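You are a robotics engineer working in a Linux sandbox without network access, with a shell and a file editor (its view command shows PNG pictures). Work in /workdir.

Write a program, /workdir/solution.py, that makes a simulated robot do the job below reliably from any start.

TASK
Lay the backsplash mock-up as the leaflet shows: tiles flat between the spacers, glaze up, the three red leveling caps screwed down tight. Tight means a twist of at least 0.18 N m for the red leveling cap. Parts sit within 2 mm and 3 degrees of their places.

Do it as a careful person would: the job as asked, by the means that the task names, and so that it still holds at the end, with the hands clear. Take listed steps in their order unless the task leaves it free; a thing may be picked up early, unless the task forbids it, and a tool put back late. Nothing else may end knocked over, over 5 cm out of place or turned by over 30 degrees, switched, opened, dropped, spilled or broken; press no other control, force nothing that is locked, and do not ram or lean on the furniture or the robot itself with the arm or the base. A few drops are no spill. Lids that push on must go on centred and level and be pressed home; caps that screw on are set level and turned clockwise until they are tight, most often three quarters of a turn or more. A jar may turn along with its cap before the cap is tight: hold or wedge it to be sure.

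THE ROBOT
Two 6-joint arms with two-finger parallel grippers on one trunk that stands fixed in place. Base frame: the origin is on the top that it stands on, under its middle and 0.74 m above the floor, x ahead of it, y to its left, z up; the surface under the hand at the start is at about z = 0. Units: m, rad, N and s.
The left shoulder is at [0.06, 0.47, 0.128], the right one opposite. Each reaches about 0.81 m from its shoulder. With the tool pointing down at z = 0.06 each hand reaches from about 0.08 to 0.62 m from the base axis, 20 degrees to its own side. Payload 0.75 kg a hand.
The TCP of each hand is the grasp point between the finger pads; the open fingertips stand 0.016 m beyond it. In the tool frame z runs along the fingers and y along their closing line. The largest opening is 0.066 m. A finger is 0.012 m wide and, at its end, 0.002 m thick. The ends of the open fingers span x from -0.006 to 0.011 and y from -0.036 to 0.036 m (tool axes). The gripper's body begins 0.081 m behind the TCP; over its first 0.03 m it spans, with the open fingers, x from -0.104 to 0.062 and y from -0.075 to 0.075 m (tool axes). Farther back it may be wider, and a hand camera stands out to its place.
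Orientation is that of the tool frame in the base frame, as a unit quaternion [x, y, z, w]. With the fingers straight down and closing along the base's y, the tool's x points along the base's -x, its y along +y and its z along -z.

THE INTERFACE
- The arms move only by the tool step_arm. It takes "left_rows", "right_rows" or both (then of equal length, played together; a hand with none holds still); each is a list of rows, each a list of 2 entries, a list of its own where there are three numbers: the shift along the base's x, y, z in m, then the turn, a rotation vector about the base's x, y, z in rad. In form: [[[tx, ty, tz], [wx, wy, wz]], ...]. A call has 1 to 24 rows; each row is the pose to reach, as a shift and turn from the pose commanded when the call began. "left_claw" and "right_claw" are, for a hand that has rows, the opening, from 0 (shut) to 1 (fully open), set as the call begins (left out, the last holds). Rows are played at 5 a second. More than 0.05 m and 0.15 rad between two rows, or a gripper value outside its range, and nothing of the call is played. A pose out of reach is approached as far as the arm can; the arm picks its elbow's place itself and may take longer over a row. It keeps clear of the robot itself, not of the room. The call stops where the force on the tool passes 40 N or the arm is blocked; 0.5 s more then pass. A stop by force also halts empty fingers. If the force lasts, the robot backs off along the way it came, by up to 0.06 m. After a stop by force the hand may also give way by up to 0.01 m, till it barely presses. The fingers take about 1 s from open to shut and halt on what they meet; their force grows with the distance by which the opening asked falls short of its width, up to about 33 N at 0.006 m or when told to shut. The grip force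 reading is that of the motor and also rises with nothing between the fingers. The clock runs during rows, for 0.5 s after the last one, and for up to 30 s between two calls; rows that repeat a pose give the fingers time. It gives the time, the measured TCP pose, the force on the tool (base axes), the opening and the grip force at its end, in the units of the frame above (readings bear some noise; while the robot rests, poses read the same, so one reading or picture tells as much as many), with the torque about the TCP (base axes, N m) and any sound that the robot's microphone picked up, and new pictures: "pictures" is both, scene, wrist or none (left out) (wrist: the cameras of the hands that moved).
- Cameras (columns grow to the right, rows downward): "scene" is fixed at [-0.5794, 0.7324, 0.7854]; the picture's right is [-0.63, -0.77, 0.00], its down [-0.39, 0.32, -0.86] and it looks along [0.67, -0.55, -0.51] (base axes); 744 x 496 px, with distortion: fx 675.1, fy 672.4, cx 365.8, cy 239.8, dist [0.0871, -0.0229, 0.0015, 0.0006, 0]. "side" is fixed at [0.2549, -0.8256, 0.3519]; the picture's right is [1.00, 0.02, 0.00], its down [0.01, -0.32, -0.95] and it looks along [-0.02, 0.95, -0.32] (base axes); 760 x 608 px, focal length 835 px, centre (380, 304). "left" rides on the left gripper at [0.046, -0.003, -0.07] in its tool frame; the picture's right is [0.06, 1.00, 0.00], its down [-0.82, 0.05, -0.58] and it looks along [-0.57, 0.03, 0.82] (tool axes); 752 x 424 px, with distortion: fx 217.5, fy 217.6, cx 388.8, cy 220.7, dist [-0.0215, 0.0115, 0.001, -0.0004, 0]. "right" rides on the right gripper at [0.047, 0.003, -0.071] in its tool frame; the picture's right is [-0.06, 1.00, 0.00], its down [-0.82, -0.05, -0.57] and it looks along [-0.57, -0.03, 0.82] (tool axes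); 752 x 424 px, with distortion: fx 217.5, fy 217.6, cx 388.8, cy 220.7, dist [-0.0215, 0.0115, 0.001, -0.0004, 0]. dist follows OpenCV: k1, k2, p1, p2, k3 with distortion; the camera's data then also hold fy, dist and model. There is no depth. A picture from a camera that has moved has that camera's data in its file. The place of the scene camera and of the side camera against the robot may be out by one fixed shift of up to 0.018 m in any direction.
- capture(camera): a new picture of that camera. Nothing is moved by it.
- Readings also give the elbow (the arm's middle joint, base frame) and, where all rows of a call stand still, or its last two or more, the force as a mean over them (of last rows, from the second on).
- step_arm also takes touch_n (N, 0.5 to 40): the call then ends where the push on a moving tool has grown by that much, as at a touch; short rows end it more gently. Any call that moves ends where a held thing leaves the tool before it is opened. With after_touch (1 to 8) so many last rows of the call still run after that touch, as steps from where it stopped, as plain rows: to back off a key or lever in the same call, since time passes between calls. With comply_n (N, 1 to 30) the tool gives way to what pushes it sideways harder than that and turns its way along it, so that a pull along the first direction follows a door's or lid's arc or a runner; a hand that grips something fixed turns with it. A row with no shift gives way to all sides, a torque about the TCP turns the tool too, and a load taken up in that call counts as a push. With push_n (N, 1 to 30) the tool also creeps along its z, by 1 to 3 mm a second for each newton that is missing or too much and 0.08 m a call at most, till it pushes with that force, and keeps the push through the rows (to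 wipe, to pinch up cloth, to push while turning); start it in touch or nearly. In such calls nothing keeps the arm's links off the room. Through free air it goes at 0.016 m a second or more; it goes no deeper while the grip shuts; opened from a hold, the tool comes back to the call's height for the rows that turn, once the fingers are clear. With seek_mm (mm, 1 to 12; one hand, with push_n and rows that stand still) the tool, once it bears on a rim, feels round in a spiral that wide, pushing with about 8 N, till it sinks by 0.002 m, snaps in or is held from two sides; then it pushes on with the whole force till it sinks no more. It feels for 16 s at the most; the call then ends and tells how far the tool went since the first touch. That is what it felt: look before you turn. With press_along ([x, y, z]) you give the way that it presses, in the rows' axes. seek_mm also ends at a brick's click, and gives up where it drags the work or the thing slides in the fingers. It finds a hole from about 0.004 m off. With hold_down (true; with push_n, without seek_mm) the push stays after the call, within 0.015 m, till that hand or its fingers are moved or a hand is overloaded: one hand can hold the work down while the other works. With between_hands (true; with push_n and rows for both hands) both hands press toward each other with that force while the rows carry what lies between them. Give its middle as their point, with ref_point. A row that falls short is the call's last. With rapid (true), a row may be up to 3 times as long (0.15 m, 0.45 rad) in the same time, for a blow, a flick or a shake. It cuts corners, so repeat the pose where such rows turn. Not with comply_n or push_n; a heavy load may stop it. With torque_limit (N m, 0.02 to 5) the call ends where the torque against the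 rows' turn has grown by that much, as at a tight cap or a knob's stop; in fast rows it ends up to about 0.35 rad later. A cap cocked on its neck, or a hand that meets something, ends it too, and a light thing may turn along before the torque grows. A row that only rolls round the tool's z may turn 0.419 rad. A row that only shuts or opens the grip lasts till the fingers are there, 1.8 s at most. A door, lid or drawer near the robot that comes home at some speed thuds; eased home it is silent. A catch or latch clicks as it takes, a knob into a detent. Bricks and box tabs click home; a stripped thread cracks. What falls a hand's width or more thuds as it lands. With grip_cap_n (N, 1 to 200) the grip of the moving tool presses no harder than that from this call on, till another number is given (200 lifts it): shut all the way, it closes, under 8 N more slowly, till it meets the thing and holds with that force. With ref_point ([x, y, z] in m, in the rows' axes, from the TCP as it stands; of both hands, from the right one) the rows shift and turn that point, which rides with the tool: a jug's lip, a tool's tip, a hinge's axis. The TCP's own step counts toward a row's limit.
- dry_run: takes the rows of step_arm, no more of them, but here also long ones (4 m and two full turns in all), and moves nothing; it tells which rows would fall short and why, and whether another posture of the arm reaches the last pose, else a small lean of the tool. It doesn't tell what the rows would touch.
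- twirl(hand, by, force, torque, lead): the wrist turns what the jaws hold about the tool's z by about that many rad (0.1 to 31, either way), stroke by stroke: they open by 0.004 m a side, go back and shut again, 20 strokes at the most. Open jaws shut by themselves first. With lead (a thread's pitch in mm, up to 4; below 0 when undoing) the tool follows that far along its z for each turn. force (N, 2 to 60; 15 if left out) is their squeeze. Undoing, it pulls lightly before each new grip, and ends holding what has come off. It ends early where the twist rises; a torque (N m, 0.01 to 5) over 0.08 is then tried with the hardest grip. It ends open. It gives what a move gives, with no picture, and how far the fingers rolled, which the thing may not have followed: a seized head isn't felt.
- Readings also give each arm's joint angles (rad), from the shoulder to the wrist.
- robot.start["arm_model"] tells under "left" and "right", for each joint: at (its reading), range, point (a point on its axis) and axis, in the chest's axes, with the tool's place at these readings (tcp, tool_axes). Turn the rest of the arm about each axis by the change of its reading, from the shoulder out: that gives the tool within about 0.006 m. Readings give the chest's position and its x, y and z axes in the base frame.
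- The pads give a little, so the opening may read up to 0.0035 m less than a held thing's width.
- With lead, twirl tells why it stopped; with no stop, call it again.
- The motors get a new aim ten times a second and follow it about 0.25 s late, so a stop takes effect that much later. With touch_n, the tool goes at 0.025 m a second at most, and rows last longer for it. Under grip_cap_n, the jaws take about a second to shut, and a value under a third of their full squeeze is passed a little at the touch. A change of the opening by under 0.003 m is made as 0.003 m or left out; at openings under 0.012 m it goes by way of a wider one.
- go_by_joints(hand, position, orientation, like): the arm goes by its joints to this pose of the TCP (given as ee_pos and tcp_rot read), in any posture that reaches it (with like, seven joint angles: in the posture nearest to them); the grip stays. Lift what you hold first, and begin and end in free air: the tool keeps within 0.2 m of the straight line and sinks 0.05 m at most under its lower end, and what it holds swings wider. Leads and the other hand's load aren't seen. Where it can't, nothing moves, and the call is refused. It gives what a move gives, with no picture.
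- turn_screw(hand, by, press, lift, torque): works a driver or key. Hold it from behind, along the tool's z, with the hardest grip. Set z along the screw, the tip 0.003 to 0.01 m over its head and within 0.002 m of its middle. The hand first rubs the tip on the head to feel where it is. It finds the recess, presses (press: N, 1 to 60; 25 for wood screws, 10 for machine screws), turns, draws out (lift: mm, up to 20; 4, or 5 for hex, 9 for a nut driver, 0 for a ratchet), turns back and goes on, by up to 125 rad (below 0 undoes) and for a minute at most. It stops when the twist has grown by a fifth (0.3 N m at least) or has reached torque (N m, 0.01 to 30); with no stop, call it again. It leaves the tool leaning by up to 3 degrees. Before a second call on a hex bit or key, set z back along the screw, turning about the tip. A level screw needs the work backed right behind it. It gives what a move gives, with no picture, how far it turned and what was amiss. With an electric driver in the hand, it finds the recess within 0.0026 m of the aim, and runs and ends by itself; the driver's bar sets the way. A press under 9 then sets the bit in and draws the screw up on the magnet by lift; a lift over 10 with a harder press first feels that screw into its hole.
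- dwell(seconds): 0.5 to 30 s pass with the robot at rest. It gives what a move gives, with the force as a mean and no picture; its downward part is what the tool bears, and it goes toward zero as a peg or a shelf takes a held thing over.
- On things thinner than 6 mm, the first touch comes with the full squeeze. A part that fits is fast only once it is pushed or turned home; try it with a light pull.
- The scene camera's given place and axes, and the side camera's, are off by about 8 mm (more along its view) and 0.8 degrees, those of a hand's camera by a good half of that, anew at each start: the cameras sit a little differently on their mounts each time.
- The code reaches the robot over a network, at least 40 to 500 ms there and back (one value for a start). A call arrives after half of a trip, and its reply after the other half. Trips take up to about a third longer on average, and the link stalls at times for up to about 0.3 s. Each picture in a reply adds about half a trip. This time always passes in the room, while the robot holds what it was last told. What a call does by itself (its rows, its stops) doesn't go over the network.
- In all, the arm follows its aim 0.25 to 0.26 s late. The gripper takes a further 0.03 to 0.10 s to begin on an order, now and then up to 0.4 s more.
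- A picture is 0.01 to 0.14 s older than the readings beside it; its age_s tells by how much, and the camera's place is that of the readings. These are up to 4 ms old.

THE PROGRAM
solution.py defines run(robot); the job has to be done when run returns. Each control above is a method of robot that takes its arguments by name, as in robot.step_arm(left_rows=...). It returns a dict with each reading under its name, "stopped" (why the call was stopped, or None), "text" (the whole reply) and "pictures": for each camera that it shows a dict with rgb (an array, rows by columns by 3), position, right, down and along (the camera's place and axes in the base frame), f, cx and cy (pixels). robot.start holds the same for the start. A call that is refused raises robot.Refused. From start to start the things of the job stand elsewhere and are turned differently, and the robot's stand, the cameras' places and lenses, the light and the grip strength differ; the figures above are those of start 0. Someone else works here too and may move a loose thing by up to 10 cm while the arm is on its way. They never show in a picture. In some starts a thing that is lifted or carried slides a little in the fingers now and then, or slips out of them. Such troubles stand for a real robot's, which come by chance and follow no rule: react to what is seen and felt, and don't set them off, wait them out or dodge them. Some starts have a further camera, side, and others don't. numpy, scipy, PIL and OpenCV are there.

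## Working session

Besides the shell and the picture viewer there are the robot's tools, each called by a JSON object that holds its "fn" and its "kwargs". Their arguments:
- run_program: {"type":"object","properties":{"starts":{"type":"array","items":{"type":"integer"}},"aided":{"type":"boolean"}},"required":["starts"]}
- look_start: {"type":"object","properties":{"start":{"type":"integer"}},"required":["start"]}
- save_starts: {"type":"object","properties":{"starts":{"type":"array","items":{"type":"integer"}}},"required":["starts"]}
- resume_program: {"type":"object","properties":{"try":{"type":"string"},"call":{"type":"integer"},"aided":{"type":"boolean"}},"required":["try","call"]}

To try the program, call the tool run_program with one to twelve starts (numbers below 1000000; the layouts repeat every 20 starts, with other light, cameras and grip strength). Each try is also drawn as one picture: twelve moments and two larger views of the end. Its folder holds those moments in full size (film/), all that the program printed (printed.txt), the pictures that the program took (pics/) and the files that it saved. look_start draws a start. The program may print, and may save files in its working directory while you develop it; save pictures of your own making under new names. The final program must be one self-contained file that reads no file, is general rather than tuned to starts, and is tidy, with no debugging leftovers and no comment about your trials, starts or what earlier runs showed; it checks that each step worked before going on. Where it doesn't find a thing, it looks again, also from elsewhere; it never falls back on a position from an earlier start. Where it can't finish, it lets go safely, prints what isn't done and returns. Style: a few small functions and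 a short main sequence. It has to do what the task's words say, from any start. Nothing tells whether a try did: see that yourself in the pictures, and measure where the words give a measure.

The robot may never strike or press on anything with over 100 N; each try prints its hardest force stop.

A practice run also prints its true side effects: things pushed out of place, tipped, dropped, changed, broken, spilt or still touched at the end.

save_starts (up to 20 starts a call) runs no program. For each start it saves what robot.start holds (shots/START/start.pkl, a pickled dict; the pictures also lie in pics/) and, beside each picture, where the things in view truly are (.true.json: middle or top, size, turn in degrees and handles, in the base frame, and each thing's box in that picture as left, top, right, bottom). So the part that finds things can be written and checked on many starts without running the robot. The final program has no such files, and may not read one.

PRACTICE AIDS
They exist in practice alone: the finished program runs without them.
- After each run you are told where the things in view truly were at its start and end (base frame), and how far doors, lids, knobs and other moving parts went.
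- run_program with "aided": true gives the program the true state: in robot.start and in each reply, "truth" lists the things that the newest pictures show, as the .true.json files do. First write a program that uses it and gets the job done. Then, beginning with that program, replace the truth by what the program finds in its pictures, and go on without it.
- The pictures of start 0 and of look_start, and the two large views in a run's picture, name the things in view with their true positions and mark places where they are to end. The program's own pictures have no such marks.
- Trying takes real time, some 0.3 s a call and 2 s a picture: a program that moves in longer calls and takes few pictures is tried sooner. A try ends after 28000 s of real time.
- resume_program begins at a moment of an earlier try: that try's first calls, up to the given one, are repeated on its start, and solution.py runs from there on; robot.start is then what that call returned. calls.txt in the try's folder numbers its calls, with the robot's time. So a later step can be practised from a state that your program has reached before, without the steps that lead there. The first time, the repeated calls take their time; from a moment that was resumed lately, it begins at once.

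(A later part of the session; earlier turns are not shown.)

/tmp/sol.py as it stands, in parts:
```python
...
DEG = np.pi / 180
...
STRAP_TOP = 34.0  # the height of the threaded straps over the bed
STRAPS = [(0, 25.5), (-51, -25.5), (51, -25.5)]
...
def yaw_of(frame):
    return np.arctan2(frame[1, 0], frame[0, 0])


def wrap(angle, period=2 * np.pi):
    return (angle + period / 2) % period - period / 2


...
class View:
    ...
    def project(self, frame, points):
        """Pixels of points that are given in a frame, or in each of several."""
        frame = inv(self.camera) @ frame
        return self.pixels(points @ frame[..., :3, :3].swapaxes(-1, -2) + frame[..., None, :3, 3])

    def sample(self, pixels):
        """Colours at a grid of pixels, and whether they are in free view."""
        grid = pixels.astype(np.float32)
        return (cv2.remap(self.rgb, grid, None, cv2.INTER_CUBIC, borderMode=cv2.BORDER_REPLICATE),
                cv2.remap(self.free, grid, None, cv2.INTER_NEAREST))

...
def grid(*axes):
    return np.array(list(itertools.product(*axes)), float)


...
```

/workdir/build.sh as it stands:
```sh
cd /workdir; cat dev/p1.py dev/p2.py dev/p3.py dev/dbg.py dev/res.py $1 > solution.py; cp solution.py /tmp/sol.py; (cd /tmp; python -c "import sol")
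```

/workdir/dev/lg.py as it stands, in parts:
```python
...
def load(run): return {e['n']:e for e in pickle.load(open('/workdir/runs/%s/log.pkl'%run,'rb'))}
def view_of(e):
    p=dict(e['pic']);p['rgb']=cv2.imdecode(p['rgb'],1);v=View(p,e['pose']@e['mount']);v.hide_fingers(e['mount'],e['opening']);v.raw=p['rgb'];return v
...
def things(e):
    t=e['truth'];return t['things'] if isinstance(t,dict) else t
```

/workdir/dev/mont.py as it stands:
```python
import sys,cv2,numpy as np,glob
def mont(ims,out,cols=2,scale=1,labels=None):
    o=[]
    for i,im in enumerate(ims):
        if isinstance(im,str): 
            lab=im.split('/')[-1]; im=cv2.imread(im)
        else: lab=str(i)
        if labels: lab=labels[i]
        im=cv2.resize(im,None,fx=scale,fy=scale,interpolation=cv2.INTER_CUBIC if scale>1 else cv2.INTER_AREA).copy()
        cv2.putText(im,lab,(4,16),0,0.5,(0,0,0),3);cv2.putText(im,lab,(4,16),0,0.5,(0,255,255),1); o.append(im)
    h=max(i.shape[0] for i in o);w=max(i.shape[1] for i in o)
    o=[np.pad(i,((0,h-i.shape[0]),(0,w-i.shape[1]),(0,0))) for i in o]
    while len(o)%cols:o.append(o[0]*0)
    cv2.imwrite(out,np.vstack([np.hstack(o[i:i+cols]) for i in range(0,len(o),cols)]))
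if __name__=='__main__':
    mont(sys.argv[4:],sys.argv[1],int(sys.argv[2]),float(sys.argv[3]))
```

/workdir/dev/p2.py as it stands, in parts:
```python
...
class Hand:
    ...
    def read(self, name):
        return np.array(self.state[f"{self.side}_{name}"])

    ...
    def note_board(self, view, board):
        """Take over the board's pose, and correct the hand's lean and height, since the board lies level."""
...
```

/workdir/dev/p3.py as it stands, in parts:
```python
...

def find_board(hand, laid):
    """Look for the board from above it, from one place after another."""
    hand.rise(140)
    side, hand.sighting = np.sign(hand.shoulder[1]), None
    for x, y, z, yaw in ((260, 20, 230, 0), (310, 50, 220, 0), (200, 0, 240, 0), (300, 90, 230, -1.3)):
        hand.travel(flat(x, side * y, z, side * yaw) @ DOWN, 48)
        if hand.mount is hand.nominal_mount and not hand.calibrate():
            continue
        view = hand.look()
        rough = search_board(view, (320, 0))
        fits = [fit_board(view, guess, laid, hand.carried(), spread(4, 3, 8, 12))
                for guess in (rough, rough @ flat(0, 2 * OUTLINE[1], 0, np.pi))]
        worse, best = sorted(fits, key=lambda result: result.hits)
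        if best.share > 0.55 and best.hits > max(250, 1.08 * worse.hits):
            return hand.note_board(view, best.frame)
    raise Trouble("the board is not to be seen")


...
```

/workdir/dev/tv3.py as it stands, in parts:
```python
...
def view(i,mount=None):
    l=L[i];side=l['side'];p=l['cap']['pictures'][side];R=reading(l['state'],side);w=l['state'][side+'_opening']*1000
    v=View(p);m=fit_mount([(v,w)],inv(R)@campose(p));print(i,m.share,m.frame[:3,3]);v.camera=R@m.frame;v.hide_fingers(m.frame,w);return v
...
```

View /tmp/a.png

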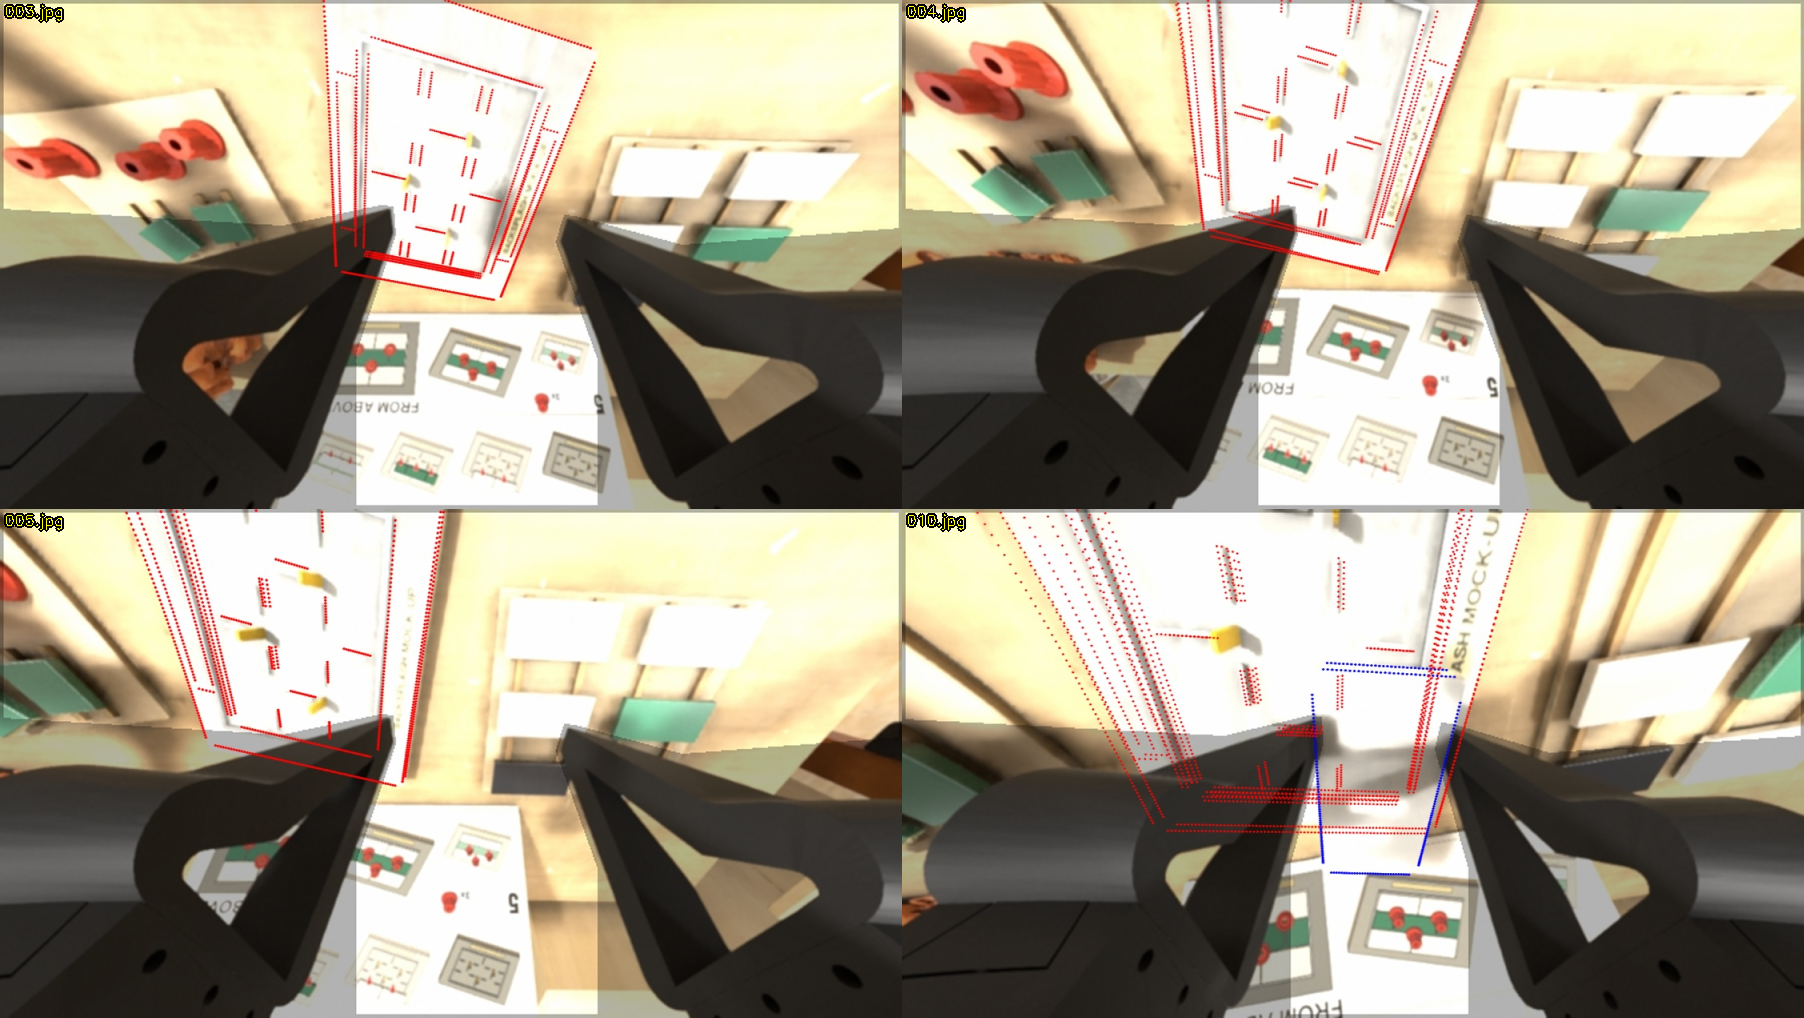

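```bash
cd /workdir && cat > /tmp/st.py <<'E'
exec(open('/workdir/dev/lg.py').read())
import glob,os,collections
def warmth(view, board):
    around = grid(range(-3, 4), range(-3, 4), [STRAP_TOP - 8])
    colours, free = view.sample(view.project(board, np.array([around + (x, y, 0) for x, y in STRAPS])))
    return ((colours[...,0]+10)/(colours[...,2]+10)*free).max(1), free.min(1)
R=[]
for r in sorted(glob.glob('/workdir/runs/0*')):
    run=os.path.basename(r)
    if int(run[:3])<22 or not os.path.exists(r+'/log.pkl'): continue
    for n,e in load(run).items():
        f=[f for f in e['fits'] if f[0]=='board']
        if len(f)==2 and abs(wrap(yaw_of(f[0][2])-yaw_of(f[1][2])))>3 and e['truth']:
            b=[t for t in things(e) if 'backer' in t['name']]
            if not b: continue
            v=view_of(e); v.camera=f[0][1]
            f.sort(key=lambda g:abs(wrap(yaw_of(g[-1][0])-b[0]['yaw']*DEG)))
            (w0,f0),(w1,f1)=warmth(v,f[0][-1][0]),warmth(v,f[1][-1][0])
            R.append((run,n,w0,f0,w1,f[0][-1][1:3],f[1][-1][1:3],len(f[0][3])))
pickle.dump(R,open('/tmp/st.pkl','wb'))
np.set_printoptions(precision=2)
W0=np.concatenate([r[2][r[3]>0] for r in R]);W1=np.concatenate([r[4] for r in R])
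print(len(R),np.percentile(W0,[0,1,5,50]),np.percentile(W1,[50,95,99,100]))
for th in (1.4,1.6,1.8): print(th,collections.Counter((int((r[2]>th).sum()),int((r[4]>th).sum())) for r in R))
for r in R:
    if (r[2]>1.6).sum()<3 or (r[4]>1.6).sum() or r[5][1]<.62: print(r[0],r[1],r[2],r[3],r[4],np.array(r[5]),np.array(r[6]),r[7])
print(np.percentile([r[5][1] for r in R],[0,1,5,50]),np.percentile([r[6][1] for r in R],[50,95,100]))
E
time python /tmp/st.py
```

```text
372 [1.26 1.37 1.56 2.62] [1.03 1.18 1.24 1.35]
1.4 Counter({(3, 0): 342, (2, 0): 30})
1.6 Counter({(3, 0): 291, (2, 0): 74, (1, 0): 7})
1.8 Counter({(3, 0): 223, (2, 0): 111, (1, 0): 38})
022_start23 1 [4.14 0.00 4.35] [1.00 0.00 1.00] [1.04 1.01 1.03] [505.87   0.74] [336.34   0.49] 0
022_start27 1 [1.61 1.52 2.72] [1.00 1.00 1.00] [1.08 1.01 1.01] [574.21   0.82] [359.55   0.49] 0
022_start27 2 [2.53 1.43 1.94] [1.00 1.00 1.00] [0.95 0.96 0.96] [622.66   0.85] [361.38   0.51] 0
022_start36 1 [2.76 2.60 1.52] [1.00 1.00 1.00] [1.09 1.05 1.08] [644.60   0.83] [419.21   0.57] 0
022_start36 2 [1.97 2.16 1.56] [1.00 1.00 1.00] [0.99 0.99 0.98] [595.24   0.86] [386.11   0.53] 0
023_start22 1 [1.57 1.88 2.91] [1.00 1.00 1.00] [1.04 1.05 1.02] [609.83   0.82] [385.83   0.50] 0
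023_start22 2 [2.48 1.55 2.50] [1.00 1.00 1.00] [0.99 0.98 0.98] [582.95   0.83] [343.91   0.52] 0
023_start25 2 [2.54 1.59 2.06] [1.00 1.00 1.00] [1.05 1.04 1.05] [599.51   0.84] [348.31   0.51] 0
023_start28 1 [1.61 1.56 2.20] [1.00 1.00 1.00] [0.97 0.96 0.95] [555.01   0.78] [361.72   0.49] 0
023_start28 2 [2.68 1.56 2.11] [1.00 1.00 1.00] [0.99 1.00 1.00] [621.02   0.83] [382.70   0.53] 0
023_start32 1 [1.33 1.55 2.38] [1.00 1.00 1.00] [0.95 0.97 0.92] [529.72   0.79] [366.78   0.51] 0
023_start32 2 [2.31 1.48 1.82] [1.00 1.00 1.00] [0.95 0.96 0.95] [610.15   0.84] [374.84   0.55] 0
023_start32 8 [1.44 1.58 2.26] [1.00 1.00 1.00] [0.94 0.98 0.92] [539.44   0.80] [363.88   0.51] 0
023_start32 9 [2.41 1.42 1.84] [1.00 1.00 1.00] [0.95 0.96 0.95] [597.77   0.83] [368.45   0.55] 0
023_start32 35 [1.35 1.54 2.25] [1.00 1.00 1.00] [0.95 1.01 0.92] [588.62   0.84] [354.58   0.48] 1
023_start32 36 [2.25 1.37 1.75] [1.00 1.00 1.00] [0.95 0.95 0.95] [624.85   0.86] [370.27   0.52] 1
023_start32 60 [1.32 1.61 2.42] [1.00 1.00 1.00] [0.95 0.95 0.92] [580.87   0.81] [349.32   0.47] 2
023_start32 99 [1.52 1.73 2.58] [1.00 1.00 1.00] [0.95 0.89 0.67] [627.76   0.80] [335.37   0.41] 4
023_start32 100 [2.67 1.52 2.23] [1.00 1.00 1.00] [0.94 0.81 0.68] [700.58   0.86] [366.53   0.46] 4
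023_start37 2 [2.12 3.95 0.00] [1.00 1.00 0.00] [1.15 1.14 1.13] [565.02   0.83] [337.73   0.47] 0
023_start43 15 [4.23 4.68 3.75] [1.00 1.00 1.00] [1.12 1.13 1.13] [407.18   0.60] [316.62   0.47] 0
024_start22 1 [1.54 1.99 2.87] [1.00 1.00 1.00] [1.04 1.05 1.02] [667.13   0.79] [450.76   0.52] 0
024_start22 2 [2.55 1.59 2.36] [1.00 1.00 1.00] [0.99 0.98 0.98] [663.23   0.84] [412.39   0.55] 0
024_start32 1 [1.26 1.57 2.38] [1.00 1.00 1.00] [0.96 0.96 0.92] [621.88   0.80] [444.95   0.54] 0
024_start32 2 [2.29 1.50 1.80] [1.00 1.00 1.00] [0.95 0.96 0.95] [691.47   0.85] [458.53   0.59] 0
024_start32 71 [1.49 1.83 2.61] [1.00 1.00 1.00] [0.93 1.02 0.94] [665.12   0.80] [386.41   0.45] 5
024_start32 72 [2.54 1.59 2.13] [1.00 1.00 1.00] [0.94 0.85 0.68] [725.72   0.83] [377.04   0.44] 5
024_start45 2 [2.27 1.54 2.09] [1.00 1.00 1.00] [0.97 0.98 0.98] [656.00   0.82] [404.23   0.51] 0
024_start50 1 [2.08 1.91 1.35] [1.00 1.00 1.00] [0.97 0.97 1.02] [661.99   0.81] [451.54   0.59] 0
025_start52 1 [1.41 1.89 2.84] [1.00 1.00 1.00] [1.07 1.08 1.04] [623.91   0.76] [450.19   0.52] 0
025_start52 2 [2.15 1.37 1.83] [1.00 1.00 1.00] [0.99 0.99 0.98] [658.23   0.81] [437.24   0.53] 0
025_start57 2 [1.59 2.80 0.00] [1.00 1.00 0.00] [0.98 0.96 1.00] [513.02   0.71] [373.83   0.53] 0
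025_start57 59 [1.91 3.13 0.00] [1.00 1.00 0.00] [0.98 0.67 0.96] [590.36   0.74] [335.75   0.42] 4
025_start57 69 [1.85 3.08 0.00] [1.00 1.00 0.00] [0.97 0.68 0.97] [600.20   0.75] [340.23   0.42] 4
026_start42 1 [1.50 1.61 2.40] [1.00 1.00 1.00] [0.97 0.96 0.94] [642.08   0.81] [443.11   0.53] 0
026_start52 1 [1.39 1.92 2.88] [1.00 1.00 1.00] [1.07 1.09 1.05] [645.21   0.79] [471.67   0.55] 0
026_start52 3 [2.30 1.39 1.89] [1.00 1.00 1.00] [0.98 0.99 0.98] [672.95   0.81] [438.53   0.54] 0
026_start57 3 [1.66 2.90 0.00] [1.00 1.00 0.00] [0.97 0.97 1.00] [513.03   0.71] [379.87   0.54] 0
027_start72 1 [1.52 1.66 2.39] [1.00 1.00 1.00] [1.01 1.03 0.99] [617.49   0.79] [434.08   0.50] 0
027_start72 7 [1.54 1.72 2.52] [1.00 1.00 1.00] [1.00 1.08 0.98] [616.55   0.79] [434.43   0.52] 0
028_start70 1 [2.35 2.30 1.59] [1.00 1.00 1.00] [1.09 1.08 1.13] [743.97   0.86] [468.85   0.59] 0
028_start70 7 [2.19 1.69 1.58] [1.00 1.00 1.00] [1.09 1.08 1.12] [678.47   0.75] [449.78   0.54] 0
028_start76 1 [3.04 2.69 1.59] [1.00 1.00 1.00] [1.11 1.06 1.09] [705.57   0.84] [458.85   0.58] 0
028_start76 7 [2.31 2.20 1.55] [1.00 1.00 1.00] [1.06 1.06 1.10] [700.66   0.76] [480.64   0.56] 0
028_start76 13 [2.27 2.28 1.54] [1.00 1.00 1.00] [1.06 1.06 1.15] [611.90   0.73] [393.11   0.50] 0
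029_start70 1 [2.35 2.30 1.60] [1.00 1.00 1.00] [1.09 1.08 1.13] [744.00   0.86] [468.93   0.60] 0
029_start70 7 [2.24 1.87 1.52] [1.00 1.00 1.00] [1.08 1.08 1.16] [629.37   0.76] [398.35   0.52] 0
029_start70 9 [1.55 2.65 1.77] [1.00 1.00 1.00] [1.02 1.01 1.01] [632.09   0.75] [454.75   0.52] 0
029_start70 13 [2.56 1.95 1.55] [1.00 1.00 1.00] [1.11 1.08 1.11] [685.49   0.84] [441.65   0.56] 0
029_start70 21 [2.82 2.19 1.57] [1.00 1.00 1.00] [1.11 1.09 1.10] [695.76   0.85] [461.18   0.58] 0
029_start72 1 [1.48 1.64 2.42] [1.00 1.00 1.00] [1.00 1.03 0.99] [618.44   0.79] [441.25   0.54] 0
029_start72 13 [1.50 1.73 2.49] [1.00 1.00 1.00] [1.01 1.01 0.98] [649.85   0.82] [457.36   0.55] 0
029_start75 9 [3.94 3.79 0.00] [1.00 1.00 0.00] [1.01 0.00 1.01] [703.80   0.77] [431.96   0.48] 0
029_start76 49 [3.12 2.69 1.50] [1.00 1.00 1.00] [1.06 1.06 1.06] [603.91   0.72] [329.33   0.39] 3
029_start78 1 [1.89 1.55 2.33] [1.00 1.00 1.00] [1.08 1.05 1.02] [627.00   0.76] [446.46   0.52] 0
031_start105 3 [2.45 1.52 1.95] [1.00 1.00 1.00] [1.00 1.00 1.00] [411.90   0.53] [367.11   0.48] 0
031_start105 4 [3.20 2.03 2.33] [1.00 1.00 1.00] [1.00 1.00 1.00] [274.04   0.47] [304.09   0.54] 0
031_start105 5 [1.37 1.59 2.21] [1.00 1.00 1.00] [1.00 1.00 1.00] [432.50   0.52] [391.35   0.50] 0
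031_start105 6 [3.91 3.97 3.56] [1.00 1.00 1.00] [1.05 1.00 1.03] [515.99   0.58] [458.41   0.52] 0
031_start105 86 [3.07 2.01 2.41] [1.00 1.00 1.00] [1.02 1.00 0.80] [524.06   0.60] [381.98   0.43] 5
031_start105 100 [3.07 1.92 2.42] [1.00 1.00 1.00] [1.02 1.01 0.80] [526.99   0.60] [388.81   0.44] 5
031_start105 128 [2.74 1.94 2.40] [1.00 1.00 1.00] [1.02 1.00 0.80] [511.73   0.58] [378.33   0.43] 5
031_start105 142 [2.96 1.96 2.53] [1.00 1.00 1.00] [1.02 1.01 0.80] [519.83   0.59] [388.30   0.44] 5
032_start105 3 [2.43 1.46 1.99] [1.00 1.00 1.00] [1.00 1.00 1.00] [407.63   0.53] [372.02   0.48] 0
032_start105 4 [3.24 2.09 2.25] [1.00 1.00 1.00] [1.00 1.00 1.00] [268.42   0.47] [298.86   0.55] 0
032_start105 5 [1.54 1.89 2.35] [1.00 1.00 1.00] [1.07 1.05 1.06] [537.89   0.64] [423.20   0.54] 0
032_start105 38 [2.42 1.73 2.14] [1.00 1.00 1.00] [1.04 1.05 1.03] [432.97   0.59] [351.25   0.47] 2
032_start105 103 [2.59 1.96 2.27] [1.00 1.00 1.00] [1.01 1.01 0.83] [527.81   0.60] [374.68   0.41] 6
032_start42 1 [1.55 1.65 2.35] [1.00 1.00 1.00] [0.97 0.97 0.94] [623.62   0.80] [427.82   0.52] 0
032_start42 30 [1.60 1.54 2.22] [1.00 1.00 1.00] [0.97 0.96 0.94] [581.58   0.77] [364.83   0.46] 1
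032_start42 63 [1.65 1.45 2.82] [1.00 1.00 1.00] [0.97 0.92 0.94] [638.69   0.79] [346.57   0.42] 3
032_start42 84 [1.60 1.75 2.84] [1.00 1.00 1.00] [0.97 0.91 0.70] [644.65   0.79] [321.45   0.37] 4
032_start50 1 [2.04 1.88 1.37] [1.00 1.00 1.00] [0.97 0.97 1.01] [676.63   0.83] [456.14   0.60] 0
032_start50 18 [2.25 1.92 1.36] [1.00 1.00 1.00] [0.97 0.97 1.04] [662.02   0.85] [432.19   0.55] 1
032_start50 38 [2.40 1.73 1.43] [1.00 1.00 1.00] [0.97 0.97 1.00] [674.87   0.84] [414.88   0.53] 2
032_start50 62 [2.40 2.03 1.40] [1.00 1.00 1.00] [0.97 0.97 0.96] [640.80   0.78] [383.39   0.47] 3
032_start50 70 [2.38 1.78 1.32] [1.00 1.00 1.00] [0.97 0.97 0.94] [665.72   0.81] [398.46   0.48] 3
032_start50 115 [2.13 2.18 1.60] [1.00 1.00 1.00] [0.98 0.73 0.94] [630.09   0.79] [357.48   0.42] 4
032_start50 141 [2.43 2.18 1.57] [1.00 1.00 1.00] [0.98 0.73 0.93] [641.58   0.80] [364.17   0.43] 4
032_start57 3 [1.63 2.87 0.00] [1.00 1.00 0.00] [0.97 0.97 0.98] [511.81   0.71] [388.25   0.52] 0
032_start57 36 [1.65 2.66 0.00] [1.00 1.00 0.00] [0.98 0.97 1.00] [610.36   0.74] [373.87   0.47] 2
032_start57 61 [1.86 3.03 0.00] [1.00 1.00 0.00] [1.00 0.97 0.98] [608.96   0.73] [355.90   0.45] 3
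032_start57 82 [1.86 2.93 0.00] [1.00 1.00 0.00] [0.98 0.67 0.97] [624.80   0.76] [340.10   0.41] 4
032_start57 93 [2.00 3.05 0.00] [1.00 1.00 0.00] [0.98 0.67 0.95] [605.75   0.75] [340.73   0.42] 4
032_start57 119 [1.81 3.04 0.00] [1.00 1.00 0.00] [0.97 0.67 1.00] [586.79   0.69] [336.88   0.41] 5
032_start57 142 [1.86 2.86 0.00] [1.00 1.00 0.00] [1.00 1.00 1.00] [550.93   0.67] [340.33   0.40] 6
033_start105 3 [2.46 1.47 1.96] [1.00 1.00 1.00] [1.00 1.00 1.00] [415.52   0.53] [373.82   0.48] 0
033_start105 4 [3.22 2.16 2.35] [1.00 1.00 1.00] [1.00 1.00 1.00] [264.67   0.47] [307.32   0.56] 0
033_start105 13 [2.16 1.65 2.18] [1.00 1.00 1.00] [1.05 1.00 1.02] [392.76   0.58] [331.25   0.50] 0
033_start42 1 [1.55 1.66 2.35] [1.00 1.00 1.00] [0.97 0.97 0.94] [622.76   0.80] [426.66   0.52] 0
033_start42 84 [1.53 1.83 2.74] [1.00 1.00 1.00] [0.99 0.96 0.96] [694.35   0.83] [446.70   0.47] 6
033_start50 1 [2.03 1.88 1.37] [1.00 1.00 1.00] [0.97 0.97 1.01] [676.66   0.83] [456.64   0.60] 0
033_start57 3 [1.65 2.97 0.00] [1.00 1.00 0.00] [0.98 0.97 0.98] [512.96   0.71] [392.20   0.52] 0
[0.47 0.53 0.65 0.83] [0.50 0.59 0.66]
real	0m6.750s
user	0m4.446s
sys	0m2.248s
```

```bash
cd /workdir && python - <<'E'
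s=open('dev/p3.py').read()
s=s.replace('''        worse, best = sorted(fits, key=lambda result: result.hits)
        if best.share > 0.55 and best.hits > max(250, 1.08 * worse.hits):
            return hand.note_board(view, best.frame)
''','''        sound = [frame for frame, hits, share, _ in fits if share > 0.5 and hits > 250 and shows_straps(view, frame)]
        if len(sound) == 1:
            return hand.note_board(view, sound[0])
''')
s=s.replace('''def find_board(hand, laid):
''','''def shows_straps(view, board):
    """Whether yellow straps, or red caps, stand where a pose of the board has them: this tells its way round."""
    around = grid(range(-3, 4), range(-3, 4), [STRAP_TOP - 8])
    colours, free = view.sample(view.project(board, np.array([around + (x, y, 0) for x, y in STRAPS])))
    warm = (colours[..., 0] + 10 > 1.4 * (colours[..., 2] + 10)) & (free > 0)
    return warm.any(1).sum() >= 2


def find_board(hand, laid):
''')
open('dev/p3.py','w').write(s)
E
sh build.sh
```

```text
(no output)
```

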